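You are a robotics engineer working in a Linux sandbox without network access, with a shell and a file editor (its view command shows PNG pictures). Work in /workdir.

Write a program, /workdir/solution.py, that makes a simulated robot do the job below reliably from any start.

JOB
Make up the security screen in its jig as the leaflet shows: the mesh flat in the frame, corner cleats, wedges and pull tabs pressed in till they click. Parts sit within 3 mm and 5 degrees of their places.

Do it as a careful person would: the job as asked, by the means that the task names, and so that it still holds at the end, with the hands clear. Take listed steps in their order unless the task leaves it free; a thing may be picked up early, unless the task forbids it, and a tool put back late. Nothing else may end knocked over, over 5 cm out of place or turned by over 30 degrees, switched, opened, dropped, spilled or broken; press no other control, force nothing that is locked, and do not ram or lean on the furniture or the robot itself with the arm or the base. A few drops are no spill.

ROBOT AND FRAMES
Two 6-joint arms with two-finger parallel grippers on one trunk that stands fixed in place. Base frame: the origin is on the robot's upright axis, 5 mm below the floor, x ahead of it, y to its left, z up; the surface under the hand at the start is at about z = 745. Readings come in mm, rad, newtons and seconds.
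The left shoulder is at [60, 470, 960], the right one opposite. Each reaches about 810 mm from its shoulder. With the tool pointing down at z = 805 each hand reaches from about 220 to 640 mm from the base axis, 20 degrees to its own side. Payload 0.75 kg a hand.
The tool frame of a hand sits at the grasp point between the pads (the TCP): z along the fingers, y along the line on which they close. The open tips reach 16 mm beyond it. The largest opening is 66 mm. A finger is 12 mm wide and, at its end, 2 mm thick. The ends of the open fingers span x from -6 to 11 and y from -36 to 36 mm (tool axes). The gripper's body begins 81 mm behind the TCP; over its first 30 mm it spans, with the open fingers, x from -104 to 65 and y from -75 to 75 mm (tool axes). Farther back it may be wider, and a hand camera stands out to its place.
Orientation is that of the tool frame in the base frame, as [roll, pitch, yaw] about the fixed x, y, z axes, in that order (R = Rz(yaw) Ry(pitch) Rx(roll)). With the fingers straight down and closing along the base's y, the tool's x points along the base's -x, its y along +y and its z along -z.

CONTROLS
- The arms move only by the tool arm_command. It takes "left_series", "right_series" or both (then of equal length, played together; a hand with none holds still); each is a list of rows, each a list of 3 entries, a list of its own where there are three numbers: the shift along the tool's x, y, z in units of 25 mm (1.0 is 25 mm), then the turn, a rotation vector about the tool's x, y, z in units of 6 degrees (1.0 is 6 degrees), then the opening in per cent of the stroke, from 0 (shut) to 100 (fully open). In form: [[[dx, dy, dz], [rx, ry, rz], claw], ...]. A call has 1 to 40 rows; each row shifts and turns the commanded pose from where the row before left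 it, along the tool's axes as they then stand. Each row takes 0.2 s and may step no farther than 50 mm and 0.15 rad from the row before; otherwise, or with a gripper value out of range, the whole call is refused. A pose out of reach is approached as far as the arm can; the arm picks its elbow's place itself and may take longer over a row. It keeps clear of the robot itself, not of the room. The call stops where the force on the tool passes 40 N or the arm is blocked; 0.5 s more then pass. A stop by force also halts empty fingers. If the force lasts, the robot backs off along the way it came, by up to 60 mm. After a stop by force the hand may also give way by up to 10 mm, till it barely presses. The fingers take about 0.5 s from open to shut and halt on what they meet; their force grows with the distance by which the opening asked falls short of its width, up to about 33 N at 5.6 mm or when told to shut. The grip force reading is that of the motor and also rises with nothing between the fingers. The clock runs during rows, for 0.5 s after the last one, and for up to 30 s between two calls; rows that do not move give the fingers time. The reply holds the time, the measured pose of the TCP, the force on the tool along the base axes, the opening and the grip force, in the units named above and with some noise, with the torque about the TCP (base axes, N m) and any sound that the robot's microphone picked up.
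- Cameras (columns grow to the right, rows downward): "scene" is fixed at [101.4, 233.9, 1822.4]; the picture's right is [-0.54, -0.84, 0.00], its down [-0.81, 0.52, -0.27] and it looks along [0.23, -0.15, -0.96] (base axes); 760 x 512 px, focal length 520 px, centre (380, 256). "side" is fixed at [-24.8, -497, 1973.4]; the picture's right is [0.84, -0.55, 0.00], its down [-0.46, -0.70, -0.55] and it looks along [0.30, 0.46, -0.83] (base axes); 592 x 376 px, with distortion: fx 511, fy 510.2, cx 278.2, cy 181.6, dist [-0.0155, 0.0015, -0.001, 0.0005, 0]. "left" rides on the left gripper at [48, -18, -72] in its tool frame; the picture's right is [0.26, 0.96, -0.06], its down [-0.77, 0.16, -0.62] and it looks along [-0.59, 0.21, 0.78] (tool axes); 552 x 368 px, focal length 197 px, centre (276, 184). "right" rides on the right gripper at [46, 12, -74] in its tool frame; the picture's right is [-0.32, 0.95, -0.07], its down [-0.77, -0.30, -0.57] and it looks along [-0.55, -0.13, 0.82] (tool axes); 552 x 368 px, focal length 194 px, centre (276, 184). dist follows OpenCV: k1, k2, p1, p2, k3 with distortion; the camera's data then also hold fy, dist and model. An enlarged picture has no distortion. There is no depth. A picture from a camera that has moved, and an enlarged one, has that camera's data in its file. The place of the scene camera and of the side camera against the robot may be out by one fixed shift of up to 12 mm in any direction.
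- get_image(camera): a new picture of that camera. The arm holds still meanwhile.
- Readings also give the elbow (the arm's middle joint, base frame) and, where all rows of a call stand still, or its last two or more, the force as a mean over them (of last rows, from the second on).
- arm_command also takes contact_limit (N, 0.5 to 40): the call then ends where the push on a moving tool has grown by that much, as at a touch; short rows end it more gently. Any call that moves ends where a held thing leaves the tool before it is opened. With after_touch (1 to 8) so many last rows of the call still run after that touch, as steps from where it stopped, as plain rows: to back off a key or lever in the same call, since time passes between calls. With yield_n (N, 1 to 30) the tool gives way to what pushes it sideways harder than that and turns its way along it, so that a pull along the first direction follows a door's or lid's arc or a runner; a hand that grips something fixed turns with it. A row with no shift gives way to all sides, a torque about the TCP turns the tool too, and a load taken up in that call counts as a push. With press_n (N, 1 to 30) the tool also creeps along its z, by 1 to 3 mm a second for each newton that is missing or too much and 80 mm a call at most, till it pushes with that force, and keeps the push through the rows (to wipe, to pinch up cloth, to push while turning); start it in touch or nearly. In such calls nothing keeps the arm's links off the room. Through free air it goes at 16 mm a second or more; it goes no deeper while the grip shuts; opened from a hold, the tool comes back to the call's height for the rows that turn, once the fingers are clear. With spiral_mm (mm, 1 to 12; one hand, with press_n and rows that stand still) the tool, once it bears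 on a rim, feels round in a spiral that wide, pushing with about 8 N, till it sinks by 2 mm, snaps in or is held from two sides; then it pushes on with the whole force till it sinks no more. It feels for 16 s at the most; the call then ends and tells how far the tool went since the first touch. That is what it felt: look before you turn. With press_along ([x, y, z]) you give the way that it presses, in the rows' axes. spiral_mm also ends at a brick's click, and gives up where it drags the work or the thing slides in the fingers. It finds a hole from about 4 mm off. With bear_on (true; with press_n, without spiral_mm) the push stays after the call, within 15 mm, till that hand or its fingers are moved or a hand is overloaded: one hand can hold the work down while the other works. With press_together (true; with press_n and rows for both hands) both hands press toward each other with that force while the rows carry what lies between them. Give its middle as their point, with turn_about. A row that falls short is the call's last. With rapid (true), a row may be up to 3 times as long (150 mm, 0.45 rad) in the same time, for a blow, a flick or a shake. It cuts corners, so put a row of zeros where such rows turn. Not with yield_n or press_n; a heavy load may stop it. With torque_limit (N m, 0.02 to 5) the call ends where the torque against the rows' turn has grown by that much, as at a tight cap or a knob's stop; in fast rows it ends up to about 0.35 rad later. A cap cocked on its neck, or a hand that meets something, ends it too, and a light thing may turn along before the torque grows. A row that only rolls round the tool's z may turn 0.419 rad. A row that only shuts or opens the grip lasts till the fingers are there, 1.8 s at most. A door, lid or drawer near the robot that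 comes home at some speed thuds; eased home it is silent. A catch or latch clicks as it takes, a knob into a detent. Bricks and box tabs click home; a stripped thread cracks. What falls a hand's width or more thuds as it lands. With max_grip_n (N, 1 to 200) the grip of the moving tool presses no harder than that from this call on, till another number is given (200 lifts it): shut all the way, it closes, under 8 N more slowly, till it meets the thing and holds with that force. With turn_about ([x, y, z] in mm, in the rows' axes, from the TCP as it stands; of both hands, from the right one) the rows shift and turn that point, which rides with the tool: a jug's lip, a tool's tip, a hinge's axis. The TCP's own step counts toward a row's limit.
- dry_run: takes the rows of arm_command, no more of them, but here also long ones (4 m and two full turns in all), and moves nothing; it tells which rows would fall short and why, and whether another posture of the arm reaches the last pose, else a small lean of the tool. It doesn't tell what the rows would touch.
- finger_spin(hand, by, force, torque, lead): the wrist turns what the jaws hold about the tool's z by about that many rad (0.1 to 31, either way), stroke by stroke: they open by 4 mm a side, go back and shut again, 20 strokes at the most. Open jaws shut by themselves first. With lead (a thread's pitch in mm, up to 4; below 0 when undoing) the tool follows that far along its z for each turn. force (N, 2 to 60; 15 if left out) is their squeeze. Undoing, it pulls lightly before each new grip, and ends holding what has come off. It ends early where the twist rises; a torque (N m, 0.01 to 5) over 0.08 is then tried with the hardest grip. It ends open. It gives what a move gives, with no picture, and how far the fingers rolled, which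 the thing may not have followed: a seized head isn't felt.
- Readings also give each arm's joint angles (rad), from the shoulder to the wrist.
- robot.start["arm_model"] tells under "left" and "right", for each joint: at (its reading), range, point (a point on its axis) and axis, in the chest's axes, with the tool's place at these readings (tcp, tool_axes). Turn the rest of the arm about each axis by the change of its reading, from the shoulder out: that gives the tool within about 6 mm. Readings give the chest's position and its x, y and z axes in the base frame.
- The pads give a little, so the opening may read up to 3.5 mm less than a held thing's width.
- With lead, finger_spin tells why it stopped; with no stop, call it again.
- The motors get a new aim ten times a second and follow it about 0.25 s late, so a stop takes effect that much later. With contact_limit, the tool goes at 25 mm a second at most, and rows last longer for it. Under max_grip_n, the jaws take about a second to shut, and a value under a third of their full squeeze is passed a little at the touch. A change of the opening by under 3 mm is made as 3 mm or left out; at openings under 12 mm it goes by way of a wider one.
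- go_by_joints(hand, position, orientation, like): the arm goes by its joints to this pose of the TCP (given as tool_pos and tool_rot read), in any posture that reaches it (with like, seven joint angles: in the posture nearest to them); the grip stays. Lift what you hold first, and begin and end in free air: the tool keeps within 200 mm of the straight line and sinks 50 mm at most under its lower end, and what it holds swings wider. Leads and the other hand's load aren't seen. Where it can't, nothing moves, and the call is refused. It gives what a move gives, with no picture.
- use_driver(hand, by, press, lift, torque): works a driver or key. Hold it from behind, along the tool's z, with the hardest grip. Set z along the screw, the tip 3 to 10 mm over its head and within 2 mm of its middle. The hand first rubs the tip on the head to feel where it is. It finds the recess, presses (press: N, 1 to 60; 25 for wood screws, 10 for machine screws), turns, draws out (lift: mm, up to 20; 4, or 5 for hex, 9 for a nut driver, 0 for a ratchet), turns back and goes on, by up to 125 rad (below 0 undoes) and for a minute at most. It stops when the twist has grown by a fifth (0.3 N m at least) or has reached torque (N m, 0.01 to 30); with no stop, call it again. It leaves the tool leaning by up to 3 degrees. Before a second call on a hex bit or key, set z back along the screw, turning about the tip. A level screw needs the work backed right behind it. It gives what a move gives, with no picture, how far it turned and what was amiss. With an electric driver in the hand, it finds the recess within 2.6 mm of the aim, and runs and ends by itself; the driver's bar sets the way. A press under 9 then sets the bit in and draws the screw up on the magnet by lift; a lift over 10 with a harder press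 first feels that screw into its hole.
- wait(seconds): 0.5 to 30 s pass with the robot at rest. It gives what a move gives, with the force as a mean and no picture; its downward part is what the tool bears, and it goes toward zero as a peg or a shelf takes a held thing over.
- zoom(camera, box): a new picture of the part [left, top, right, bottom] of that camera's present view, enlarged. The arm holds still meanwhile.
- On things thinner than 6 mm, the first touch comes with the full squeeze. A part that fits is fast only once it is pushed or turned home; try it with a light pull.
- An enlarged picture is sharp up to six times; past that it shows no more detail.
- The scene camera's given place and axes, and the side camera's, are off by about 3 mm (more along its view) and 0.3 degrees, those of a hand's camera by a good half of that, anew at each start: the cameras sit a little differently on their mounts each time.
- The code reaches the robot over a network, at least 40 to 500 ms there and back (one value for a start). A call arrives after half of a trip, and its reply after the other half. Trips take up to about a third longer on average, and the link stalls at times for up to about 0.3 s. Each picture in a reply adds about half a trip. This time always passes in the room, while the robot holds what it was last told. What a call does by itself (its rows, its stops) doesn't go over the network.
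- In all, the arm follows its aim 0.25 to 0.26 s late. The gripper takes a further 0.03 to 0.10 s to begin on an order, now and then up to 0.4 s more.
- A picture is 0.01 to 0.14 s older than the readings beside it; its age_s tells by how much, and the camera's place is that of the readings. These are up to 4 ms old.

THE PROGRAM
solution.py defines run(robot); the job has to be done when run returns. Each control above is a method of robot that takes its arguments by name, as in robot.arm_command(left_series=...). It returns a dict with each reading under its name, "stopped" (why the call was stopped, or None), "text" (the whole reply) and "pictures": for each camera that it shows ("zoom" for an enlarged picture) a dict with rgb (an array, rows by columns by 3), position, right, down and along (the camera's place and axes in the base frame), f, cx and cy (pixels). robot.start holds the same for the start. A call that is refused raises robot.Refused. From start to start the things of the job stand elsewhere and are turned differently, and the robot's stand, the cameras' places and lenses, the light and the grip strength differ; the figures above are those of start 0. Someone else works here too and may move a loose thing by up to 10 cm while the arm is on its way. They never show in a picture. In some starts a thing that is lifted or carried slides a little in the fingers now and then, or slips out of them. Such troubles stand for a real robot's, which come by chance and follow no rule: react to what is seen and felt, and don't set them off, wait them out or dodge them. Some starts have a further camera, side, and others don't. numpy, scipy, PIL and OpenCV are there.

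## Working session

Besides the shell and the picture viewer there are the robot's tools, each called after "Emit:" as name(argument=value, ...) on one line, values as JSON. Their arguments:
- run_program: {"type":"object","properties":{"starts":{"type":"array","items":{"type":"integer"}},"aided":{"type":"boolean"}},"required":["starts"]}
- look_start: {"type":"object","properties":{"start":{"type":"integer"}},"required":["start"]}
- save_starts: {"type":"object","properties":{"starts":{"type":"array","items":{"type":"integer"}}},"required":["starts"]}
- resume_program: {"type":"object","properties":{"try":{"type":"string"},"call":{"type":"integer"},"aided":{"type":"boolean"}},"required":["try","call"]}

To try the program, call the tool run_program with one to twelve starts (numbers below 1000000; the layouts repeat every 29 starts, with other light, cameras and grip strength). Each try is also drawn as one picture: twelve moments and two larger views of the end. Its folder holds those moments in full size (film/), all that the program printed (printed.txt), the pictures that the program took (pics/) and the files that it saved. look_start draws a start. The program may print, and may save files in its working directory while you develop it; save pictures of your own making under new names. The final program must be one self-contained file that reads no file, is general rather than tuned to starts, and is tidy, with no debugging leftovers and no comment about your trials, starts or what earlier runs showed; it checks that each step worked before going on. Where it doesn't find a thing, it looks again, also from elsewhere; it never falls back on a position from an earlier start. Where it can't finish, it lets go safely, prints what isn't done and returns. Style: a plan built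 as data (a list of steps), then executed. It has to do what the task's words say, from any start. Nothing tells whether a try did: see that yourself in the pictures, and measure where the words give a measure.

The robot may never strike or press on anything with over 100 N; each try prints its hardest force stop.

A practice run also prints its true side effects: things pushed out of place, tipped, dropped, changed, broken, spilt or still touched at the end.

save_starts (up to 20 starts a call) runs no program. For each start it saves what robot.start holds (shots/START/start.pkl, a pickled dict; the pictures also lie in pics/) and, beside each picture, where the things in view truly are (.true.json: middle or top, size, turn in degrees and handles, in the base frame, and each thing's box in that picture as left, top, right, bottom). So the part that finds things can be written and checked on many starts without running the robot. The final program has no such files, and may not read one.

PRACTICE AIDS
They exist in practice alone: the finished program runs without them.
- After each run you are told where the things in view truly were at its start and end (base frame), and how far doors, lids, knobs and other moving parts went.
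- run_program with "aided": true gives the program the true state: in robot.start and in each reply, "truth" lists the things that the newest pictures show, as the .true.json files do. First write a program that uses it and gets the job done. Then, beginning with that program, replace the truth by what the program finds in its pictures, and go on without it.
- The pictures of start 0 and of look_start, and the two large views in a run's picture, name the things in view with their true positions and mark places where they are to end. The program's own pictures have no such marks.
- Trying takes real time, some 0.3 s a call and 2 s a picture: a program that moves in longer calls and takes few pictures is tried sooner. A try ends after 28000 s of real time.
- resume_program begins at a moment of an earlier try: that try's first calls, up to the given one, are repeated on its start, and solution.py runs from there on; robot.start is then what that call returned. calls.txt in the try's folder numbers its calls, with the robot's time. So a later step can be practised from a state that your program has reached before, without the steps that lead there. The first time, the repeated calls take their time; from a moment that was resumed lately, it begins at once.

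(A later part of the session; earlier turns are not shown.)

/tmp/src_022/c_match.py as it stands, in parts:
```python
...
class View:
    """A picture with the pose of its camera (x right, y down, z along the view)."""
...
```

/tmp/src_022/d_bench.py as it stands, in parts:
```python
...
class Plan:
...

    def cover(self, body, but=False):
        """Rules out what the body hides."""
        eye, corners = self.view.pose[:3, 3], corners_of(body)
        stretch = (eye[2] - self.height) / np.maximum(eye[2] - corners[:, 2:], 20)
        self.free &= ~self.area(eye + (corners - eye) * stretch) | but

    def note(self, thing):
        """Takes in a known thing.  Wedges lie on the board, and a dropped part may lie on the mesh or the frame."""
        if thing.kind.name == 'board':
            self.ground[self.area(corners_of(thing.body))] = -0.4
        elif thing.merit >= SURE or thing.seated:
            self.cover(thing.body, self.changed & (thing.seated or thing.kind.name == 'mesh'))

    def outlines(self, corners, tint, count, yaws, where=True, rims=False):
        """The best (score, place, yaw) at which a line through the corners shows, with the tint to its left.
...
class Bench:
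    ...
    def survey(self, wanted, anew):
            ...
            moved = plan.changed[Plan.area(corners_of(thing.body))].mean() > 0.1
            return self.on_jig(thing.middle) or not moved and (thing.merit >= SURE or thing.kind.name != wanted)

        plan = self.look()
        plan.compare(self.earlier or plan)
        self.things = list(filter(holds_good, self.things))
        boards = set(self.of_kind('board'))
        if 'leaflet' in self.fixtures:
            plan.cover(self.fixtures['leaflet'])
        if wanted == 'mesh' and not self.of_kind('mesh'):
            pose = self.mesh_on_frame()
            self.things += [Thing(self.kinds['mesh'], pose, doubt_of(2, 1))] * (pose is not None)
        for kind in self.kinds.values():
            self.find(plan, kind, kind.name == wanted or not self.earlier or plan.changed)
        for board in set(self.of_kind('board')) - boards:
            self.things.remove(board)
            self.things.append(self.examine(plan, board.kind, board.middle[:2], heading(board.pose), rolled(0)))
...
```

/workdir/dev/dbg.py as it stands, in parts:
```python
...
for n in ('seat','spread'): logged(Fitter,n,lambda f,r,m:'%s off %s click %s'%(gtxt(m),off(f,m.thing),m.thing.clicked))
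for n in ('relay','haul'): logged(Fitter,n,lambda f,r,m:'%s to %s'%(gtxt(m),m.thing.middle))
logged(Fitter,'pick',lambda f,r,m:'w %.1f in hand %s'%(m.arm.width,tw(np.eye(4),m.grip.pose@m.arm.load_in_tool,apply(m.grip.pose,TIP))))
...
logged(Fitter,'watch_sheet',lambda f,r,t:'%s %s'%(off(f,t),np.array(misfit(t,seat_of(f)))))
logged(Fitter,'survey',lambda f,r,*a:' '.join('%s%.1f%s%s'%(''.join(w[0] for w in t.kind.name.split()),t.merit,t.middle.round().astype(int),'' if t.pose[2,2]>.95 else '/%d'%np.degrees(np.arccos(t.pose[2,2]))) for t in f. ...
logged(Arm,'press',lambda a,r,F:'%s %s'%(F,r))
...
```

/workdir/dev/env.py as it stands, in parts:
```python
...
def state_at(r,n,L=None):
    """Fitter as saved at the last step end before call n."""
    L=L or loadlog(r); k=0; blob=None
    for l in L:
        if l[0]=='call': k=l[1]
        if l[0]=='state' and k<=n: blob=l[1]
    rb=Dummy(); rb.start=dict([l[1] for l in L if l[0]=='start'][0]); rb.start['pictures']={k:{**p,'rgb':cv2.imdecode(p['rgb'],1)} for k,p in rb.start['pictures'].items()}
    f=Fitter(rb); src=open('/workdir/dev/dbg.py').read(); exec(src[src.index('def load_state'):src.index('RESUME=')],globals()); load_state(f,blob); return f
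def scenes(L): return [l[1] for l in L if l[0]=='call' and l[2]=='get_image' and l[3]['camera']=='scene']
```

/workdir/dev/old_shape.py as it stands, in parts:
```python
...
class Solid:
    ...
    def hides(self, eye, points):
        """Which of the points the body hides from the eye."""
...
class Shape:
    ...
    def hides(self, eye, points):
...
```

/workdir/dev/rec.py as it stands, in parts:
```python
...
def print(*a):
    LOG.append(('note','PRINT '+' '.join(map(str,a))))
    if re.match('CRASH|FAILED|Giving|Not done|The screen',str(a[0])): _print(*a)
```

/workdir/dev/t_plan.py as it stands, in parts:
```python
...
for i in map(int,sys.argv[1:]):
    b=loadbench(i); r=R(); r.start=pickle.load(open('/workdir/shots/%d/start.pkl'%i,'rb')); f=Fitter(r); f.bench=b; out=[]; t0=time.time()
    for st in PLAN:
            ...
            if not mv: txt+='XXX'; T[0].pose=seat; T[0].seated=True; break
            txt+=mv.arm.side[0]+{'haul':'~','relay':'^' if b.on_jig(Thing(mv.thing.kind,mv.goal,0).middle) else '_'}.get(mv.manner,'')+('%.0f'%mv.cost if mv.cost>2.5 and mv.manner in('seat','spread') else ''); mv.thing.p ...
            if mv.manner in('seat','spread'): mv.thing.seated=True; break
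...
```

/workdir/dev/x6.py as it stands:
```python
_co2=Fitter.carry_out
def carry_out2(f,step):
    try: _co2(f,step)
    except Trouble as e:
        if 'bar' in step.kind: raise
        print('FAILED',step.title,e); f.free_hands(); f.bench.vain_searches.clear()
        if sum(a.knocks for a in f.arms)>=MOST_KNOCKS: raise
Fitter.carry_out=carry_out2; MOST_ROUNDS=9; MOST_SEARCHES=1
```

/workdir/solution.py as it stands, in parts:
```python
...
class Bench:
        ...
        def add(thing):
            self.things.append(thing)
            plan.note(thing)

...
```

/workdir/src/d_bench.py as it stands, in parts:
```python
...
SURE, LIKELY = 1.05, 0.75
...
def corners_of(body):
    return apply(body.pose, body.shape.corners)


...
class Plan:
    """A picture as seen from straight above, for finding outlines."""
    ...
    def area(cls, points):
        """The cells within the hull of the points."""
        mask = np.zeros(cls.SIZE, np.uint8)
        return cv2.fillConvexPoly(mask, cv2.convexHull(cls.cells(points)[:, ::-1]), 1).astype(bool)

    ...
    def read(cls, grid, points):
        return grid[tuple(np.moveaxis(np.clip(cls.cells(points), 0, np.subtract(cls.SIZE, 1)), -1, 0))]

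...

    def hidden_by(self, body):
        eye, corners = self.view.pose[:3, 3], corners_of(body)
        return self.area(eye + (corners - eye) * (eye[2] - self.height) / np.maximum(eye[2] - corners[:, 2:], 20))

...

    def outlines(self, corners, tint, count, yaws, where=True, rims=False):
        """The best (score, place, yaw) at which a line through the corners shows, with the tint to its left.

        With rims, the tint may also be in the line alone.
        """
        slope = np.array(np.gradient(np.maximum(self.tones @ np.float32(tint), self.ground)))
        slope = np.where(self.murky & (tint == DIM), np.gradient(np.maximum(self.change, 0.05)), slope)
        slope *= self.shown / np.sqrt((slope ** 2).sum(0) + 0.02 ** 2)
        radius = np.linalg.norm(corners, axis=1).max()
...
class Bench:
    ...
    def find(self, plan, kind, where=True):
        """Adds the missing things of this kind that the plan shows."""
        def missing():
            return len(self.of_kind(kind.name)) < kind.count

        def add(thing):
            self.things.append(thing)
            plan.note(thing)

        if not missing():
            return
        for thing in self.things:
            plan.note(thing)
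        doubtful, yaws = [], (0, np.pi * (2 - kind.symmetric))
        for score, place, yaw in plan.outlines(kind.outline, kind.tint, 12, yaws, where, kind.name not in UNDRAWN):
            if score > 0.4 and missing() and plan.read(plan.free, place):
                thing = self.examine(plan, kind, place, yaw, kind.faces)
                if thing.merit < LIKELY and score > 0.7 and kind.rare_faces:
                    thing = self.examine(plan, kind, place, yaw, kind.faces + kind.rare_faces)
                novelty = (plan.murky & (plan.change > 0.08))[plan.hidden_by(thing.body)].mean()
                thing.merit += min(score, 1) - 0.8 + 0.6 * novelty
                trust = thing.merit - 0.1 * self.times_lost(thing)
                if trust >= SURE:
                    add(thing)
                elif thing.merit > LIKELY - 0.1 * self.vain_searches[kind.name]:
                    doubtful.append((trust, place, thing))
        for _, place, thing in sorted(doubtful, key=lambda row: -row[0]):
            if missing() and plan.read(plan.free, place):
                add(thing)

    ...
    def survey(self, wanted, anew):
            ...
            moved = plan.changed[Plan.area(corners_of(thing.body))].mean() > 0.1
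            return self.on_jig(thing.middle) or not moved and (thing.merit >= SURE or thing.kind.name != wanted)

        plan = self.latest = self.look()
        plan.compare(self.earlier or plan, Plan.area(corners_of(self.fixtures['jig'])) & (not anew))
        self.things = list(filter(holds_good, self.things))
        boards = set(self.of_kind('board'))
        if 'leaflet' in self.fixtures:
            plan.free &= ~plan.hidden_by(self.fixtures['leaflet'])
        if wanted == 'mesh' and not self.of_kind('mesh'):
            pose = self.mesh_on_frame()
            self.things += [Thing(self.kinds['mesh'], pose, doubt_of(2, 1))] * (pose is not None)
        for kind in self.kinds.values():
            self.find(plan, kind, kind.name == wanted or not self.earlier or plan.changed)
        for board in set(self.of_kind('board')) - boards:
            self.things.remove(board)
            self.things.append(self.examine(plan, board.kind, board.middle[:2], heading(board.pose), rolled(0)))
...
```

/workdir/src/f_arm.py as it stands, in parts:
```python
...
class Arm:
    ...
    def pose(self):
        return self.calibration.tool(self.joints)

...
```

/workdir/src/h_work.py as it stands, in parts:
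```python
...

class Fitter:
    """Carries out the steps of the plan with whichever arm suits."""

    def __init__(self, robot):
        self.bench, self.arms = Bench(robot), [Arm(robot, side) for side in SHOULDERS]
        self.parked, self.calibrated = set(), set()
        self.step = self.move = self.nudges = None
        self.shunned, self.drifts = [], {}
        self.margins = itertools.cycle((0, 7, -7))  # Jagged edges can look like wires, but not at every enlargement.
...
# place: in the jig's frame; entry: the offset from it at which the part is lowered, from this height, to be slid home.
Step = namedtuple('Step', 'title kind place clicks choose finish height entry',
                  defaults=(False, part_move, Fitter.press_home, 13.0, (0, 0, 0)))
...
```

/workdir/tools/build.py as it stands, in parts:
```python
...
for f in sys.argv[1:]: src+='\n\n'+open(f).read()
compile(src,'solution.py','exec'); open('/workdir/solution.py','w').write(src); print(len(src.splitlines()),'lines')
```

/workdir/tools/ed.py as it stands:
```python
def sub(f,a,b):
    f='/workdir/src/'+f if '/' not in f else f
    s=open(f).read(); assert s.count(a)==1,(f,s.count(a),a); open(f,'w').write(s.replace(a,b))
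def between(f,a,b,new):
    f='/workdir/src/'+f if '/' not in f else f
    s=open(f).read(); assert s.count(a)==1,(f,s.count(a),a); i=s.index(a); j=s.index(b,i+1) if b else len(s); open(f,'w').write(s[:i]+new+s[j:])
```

```bash
cd /workdir && cat > /tmp/e3.py <<'EOF'
exec(open('/workdir/tools/ed.py').read())
between('d_bench.py','                novelty = ','                trust =','''                telling = thing.unclear and plan.read(plan.murky, place)
                thing.merit += min(score, 1) - 0.8 + 5 * telling * np.clip(score - 0.78, 0, 0.17)
''')
between('d_bench.py','    def hidden_by(self','    def outlines','''    def cover(self, body, but=False):
        """Rules out what the body hides."""
        eye, corners = self.view.pose[:3, 3], corners_of(body)
        stretch = (eye[2] - self.height) / np.maximum(eye[2] - corners[:, 2:], 20)
        self.free &= ~self.area(eye + (corners - eye) * stretch) | but

    def note(self, thing):
        """Takes in a known thing.  Wedges lie on the board, and a dropped part may lie on the mesh or the frame."""
        if thing.kind.name == 'board':
            self.ground[self.area(corners_of(thing.body))] = -0.4
        elif thing.merit >= SURE or thing.seated:
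            self.cover(thing.body, self.changed & (thing.seated or thing.kind.name == 'mesh'))

''')
sub('d_bench.py',"plan.free &= ~plan.hidden_by(self.fixtures['leaflet'])","plan.cover(self.fixtures['leaflet'])")
sub('/workdir/dev/dbg.py',"for n in ('relay','haul')","for n in ('relay','haul','tumble','rescue')")
sub('/workdir/dev/dbg.py',"t.kind.name.split()),t.merit,","t.kind.name.split())+'?'*t.unclear,t.merit,")
sub('/workdir/dev/t_plan.py',"{'haul':'~',","{'haul':'~','tumble':'@','rescue':'!',")
EOF
python3 /tmp/e3.py; cat dev/t_survey.py | head -30; (python3 dev/t_plan.py 0 1 3 4 5 7 > /tmp/p1.txt 2>&1 &  python3 dev/t_plan.py 8 9 10 11 12 14 > /tmp/p2.txt 2>&1; wait); cat /tmp/p1.txt /tmp/p2.txt
```

```text
exec(open('/workdir/dev/env.py').read())
NAME={'board':'wedge board','mesh':'steel mesh sheet','long bar':'long frame bar','short bar':'short frame bar','long wedge':'long mesh wedge','short wedge':'short mesh wedge','cleat':'corner cleat','tab':'pull tab'}
for i in map(int,sys.argv[1:]):
    r=FakeScene(i); b=Bench(r); t0=time.time(); b.find_jig(); t1=time.time(); b.survey('long bar',True)
    print('start',i,'t %.1f %.1f'%(t1-t0,time.time()-t1),'n',len(b.things),'zooms',r.n,' '.join('%s%d'%(''.join(w[0] for w in t.kind.name.split()),100*t.merit) for t in b.things),flush=True)
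    E=[]
    for th in b.things:
        t=min([t for t in r.truth if t['name']==NAME[th.kind.name]],key=lambda t:np.linalg.norm(th.middle-t['centre']))
        E.append((th,t,th.middle-t['centre']))
    m=np.median([e[2] for e in E],0)
    for th,t,e in E:
        tilt=np.degrees(np.arccos(th.pose[2,2])); dy=np.degrees(np.arctan2(th.pose[1,0],th.pose[0,0]))-t['yaw']-90*(th.kind.name=='cleat'); per=180 if th.kind.symmetric else 360; dy=(dy+per/2)%per-per/2
        if np.linalg.norm((e-m)[:2])>7 or abs((e-m)[2])>3.5 or abs(dy)>3 or abs(tilt-t['tilt'])>6: print('   BAD',th.kind.name,t['centre'],e-m,round(dy),round(tilt),t['tilt'])
    pickle.dump((b.scale,{k:v.pose for k,v in b.fixtures.items()},[(t.kind.name,t.pose) for t in b.things]),open('/workdir/dev/bench/bench%d.pkl'%i,'wb'))
Traceback (most recent call last):
  File "/workdir/dev/t_plan.py", line 9, in <module>
    mv=st.choose(b,f.arms,[t for t in T if b.on_jig(t.middle)] or T,seat,[])
  File "/workdir/src/g_plan.py", line 287, in part_move
    for detours, found in enumerate(zip(*map(options, things)), 1):
                          ~~~~~~~~~^^^^^^^^^^^^^^^^^^^^^^^^^^^^^^^
  File "/workdir/src/g_plan.py", line 258, in options
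    yield relay(bench, arms, thing, grips, np.eye(4), seating)
          ~~~~~^^^^^^^^^^^^^^^^^^^^^^^^^^^^^^^^^^^^^^^^^^^^^^^
  File "/workdir/src/g_plan.py", line 198, in relay
    places, crowding = bench.free_places(thing, face) if first and later else ([], [])
                       ~~~~~~~~~~~~~~~~~^^^^^^^^^^^^^
  File "/workdir/src/d_bench.py", line 252, in free_places
    strange = cv2.dilate(np.uint8(self.latest.contrast > 0.2) * (1 - explained), np.ones((7, 7)))
                                  ^^^^^^^^^^^^^^^^^^^^
AttributeError: 'NoneType' object has no attribute 'contrast'
Traceback (most recent call last):
  File "/workdir/dev/t_plan.py", line 9, in <module>
    mv=st.choose(b,f.arms,[t for t in T if b.on_jig(t.middle)] or T,seat,[])
  File "/workdir/src/g_plan.py", line 287, in part_move
    for detours, found in enumerate(zip(*map(options, things)), 1):
                          ~~~~~~~~~^^^^^^^^^^^^^^^^^^^^^^^^^^^^^^^
  File "/workdir/src/g_plan.py", line 258, in options
    yield relay(bench, arms, thing, grips, np.eye(4), seating)
          ~~~~~^^^^^^^^^^^^^^^^^^^^^^^^^^^^^^^^^^^^^^^^^^^^^^^
  File "/workdir/src/g_plan.py", line 198, in relay
    places, crowding = bench.free_places(thing, face) if first and later else ([], [])
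                       ~~~~~~~~~~~~~~~~~^^^^^^^^^^^^^
  File "/workdir/src/d_bench.py", line 252, in free_places
    strange = cv2.dilate(np.uint8(self.latest.contrast > 0.2) * (1 - explained), np.ones((7, 7)))
                                  ^^^^^^^^^^^^^^^^^^^^
AttributeError: 'NoneType' object has no attribute 'contrast'
```

```bash
cd /workdir && cat > /tmp/e3.py <<'EOF'
exec(open('/workdir/tools/ed.py').read())
sub('/workdir/dev/t_plan.py',"f.bench=b; out=[]","f.bench=b; b.latest=Plan(View(r.start['pictures']['scene']),b.beyond_table); out=[]")
sub('/workdir/dev/t_plan.py',"            txt+=mv.arm.side[0]","            b.latest.contrast[cv2.dilate(np.uint8(Plan.area(corners_of(mv.thing.body))),np.ones((13,13)))>0]=0\n            txt+=mv.arm.side[0]")
EOF
python3 /tmp/e3.py; (python3 dev/t_plan.py 0 1 3 4 5 7 > /tmp/p1.txt 2>&1 &  python3 dev/t_plan.py 8 9 10 11 12 14 > /tmp/p2.txt 2>&1; wait); cat /tmp/p1.txt /tmp/p2.txt
```

```text
0 LB:l LB:l SB:l SB:l C:l C:l C:l C:l M:r LW:l3 LW:r SW:r SW:r_l T:r_l T:r_r 11s
1 LB:l4 LB:l3 SB:l SB:l^r C:l C:r C:l C:l M:r LW:r_l3 LW:r SW:r SW:r_l T:l T:l_l_r 14s
3 LB:l LB:l SB:l SB:l C:l C:l C:l C:l M:r LW:r LW:r SW:r SW:r_l T:l T:l 8s
4 LB:l3 LB:l SB:l SB:l~l^r C:l C:r C:r C:l M:r LW:r4 LW:r SW:r SW:r_l T:l T:l^r 11s
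5 LB:l^r LB:l_r SB:l SB:l^r C:r4 C:r C:r C:l M:r LW:r LW:r SW:r SW:r T:l_r T:l_r 12s
7 LB:l^r5 LB:l~l SB:l SB:l^r C:l C:l_r C:l_r C:l M:r LW:r4 LW:r SW:r SW:r_l T:l T:r_r 21s
8 LB:l3 LB:l SB:l SB:l^r C:l C:l_r C:l C:l M:r LW:r_l LW:r SW:r SW:r@l6 T:l T:r^r 32s
9 LB:l LB:l SB:l SB:l C:l C:l4 C:l C:l M:r LW:r_l LW:r5 SW:r SW:r_l T:l T:l^l 12s
10 LB:l_r LB:l SB:l SB:l^r C:l4 C:r C:r C:l M:r4 LW:r LW:r SW:r SW:r3 T:r T:l_r 9s
11 LB:l3 LB:l SB:l SB:l^r C:l C:r C:r C:l M:r LW:r5 LW:r SW:r SW:l T:l4 T:l_r 8s
12 LB:l LB:l SB:l SB:l^r C:l C:r C:l C:l M:r LW:r3 LW:r7 SW:r SW:r_l T:l T:r_r 10s
14 LB:l^r LB:l SB:l SB:l^r C:l C:r C:r C:l M:r LW:r LW:r SW:r SW:r T:r^r T:l_l_r 13s
```

```bash
cd /workdir && sed -i 's/MOST_ROUNDS=9/MOST_ROUNDS=11/' dev/x6.py && python3 tools/build.py dev/dbg.py dev/x6.py dev/rec.py && python3 -c "
import ast,builtins
s=open('/workdir/solution.py').read(); t=ast.parse(s)
defined=set(dir(builtins))
for n in ast.walk(t):
    if isinstance(n,(ast.FunctionDef,ast.ClassDef)): defined.add(n.name)
    if isinstance(n,ast.arg): defined.add(n.arg)
    if isinstance(n,ast.Name) and not isinstance(n.ctx,ast.Load): defined.add(n.id)
    if isinstance(n,ast.alias): defined.add((n.asname or n.name).split('.')[0])
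    if isinstance(n,ast.ExceptHandler) and n.name: defined.add(n.name)
print({n.id for n in ast.walk(t) if isinstance(n,ast.Name)}-defined)"; cat > tools/lint.py <<'EOF'
import dis,builtins,types,sys,re
s=open('/workdir/solution.py').read(); g={}; code=compile(s,'s','exec'); exec(code,g)
def walk(c):
    for i in dis.get_instructions(c):
        if i.opname=='LOAD_GLOBAL' and i.argval not in g and not hasattr(builtins,i.argval): print('undefined',i.argval,'in',c.co_name)
    for k in c.co_consts:
        if isinstance(k,types.CodeType): walk(k)
walk(code)
for cls in ('Fitter',):
    src=s[s.index('class Fitter'):s.index('Step = namedtuple')]
    for n in set(re.findall(r'self\.(\w+)\(',src)):
        if not hasattr(g[cls],n): print('no method',n)
for n in set(re.findall(r'\barm\.(\w+)\(',s)):
    if not hasattr(g['Arm'],n): print('no arm method',n)
for n in set(re.findall(r'\bbench\.(\w+)\(',s)):
    if not hasattr(g['Bench'],n): print('no bench method',n)
EOF
python3 tools/lint.py; sed -n '/def push_in/,/def set_down/p' src/h_work.py; cat tools/low.py
```

```text
2348 lines
set()
    def push_in(self, move):
        """Presses the load into its seat, firmly only if it has entered; tells whether it is in."""
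        _, arm, thing, grip, goal, _ = move
        for force in (LIGHT_PUSH, FIRM_PUSH):
            arm.press(force)
            thing.clicked = self.step.clicks and arm.clicks > 0
            if thing.clicked:
                return True
            self.watch_load(arm, 2.0, 2.0)
            seen = max((thing.middle - apply(goal, thing.kind.shape.middle))[2], misfit(thing, goal)[1] - 3.5)
            height = min(seen, (arm.tip - apply(goal @ grip.pose, TIP))[2] + 4.5)
            if height > 6.6 or not self.step.clicks:
                break
        return height < 4.5

    def set_down(self, move):
import pickle,sys,glob,re
for r in sorted(glob.glob('/workdir/runs/%s_start*'%sys.argv[1]),key=lambda s:int(s.split('start')[-1])):
    out=''; n=0
    for l in pickle.load(open(r+'/log.pkl','rb')):
        if l[0]=='call': n=l[1]
        if l[0]!='note': continue
        t=l[1].split()
        if t[0]=='STEP': out+=' %s@%d:'%(t[1],n)
        elif t[0]=='lower':
            v=[float(x) for x in re.findall(r'-?[\d.]+',l[1])]; out+='v' if v[2]<4.5 else '(%.0f,%.0f,%.0f)'%tuple(v[:3])
        elif t[0]=='press' and (t[2]=='True' or float(t[1])>7): out+='*' if t[2]=='True' else 'o'
        elif t[0]=='!' and t[1] in('seat','relay','haul','spread','inspect','watch_sheet'): out+='!'+('S' if 'slipped' in l[1] else 'M' if 'missed' in l[1] else 'L' if 'where it was' in l[1] and 'sent' not in l[1] else 'K' if 'stopped' in l[1] or 'sent' in l[1] else '')
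        else: out+={'pick':'p','relay':'_','haul':'~','touch':'t'}.get(t[0],'')
    print(r.split('start')[-1]+':',out[:int(sys.argv[2]) if len(sys.argv)>2 else 420].replace('-0,','0,').replace('t~','~'),n)
```

```bash
cd /workdir && sed -i "s/in('seat','relay','haul','spread'/in('seat','relay','tumble','rescue','haul','spread'/; s/{'pick':'p',/{'pick':'p','tumble':'T','rescue':'R',/" tools/low.py
```

```text
(no output)
```

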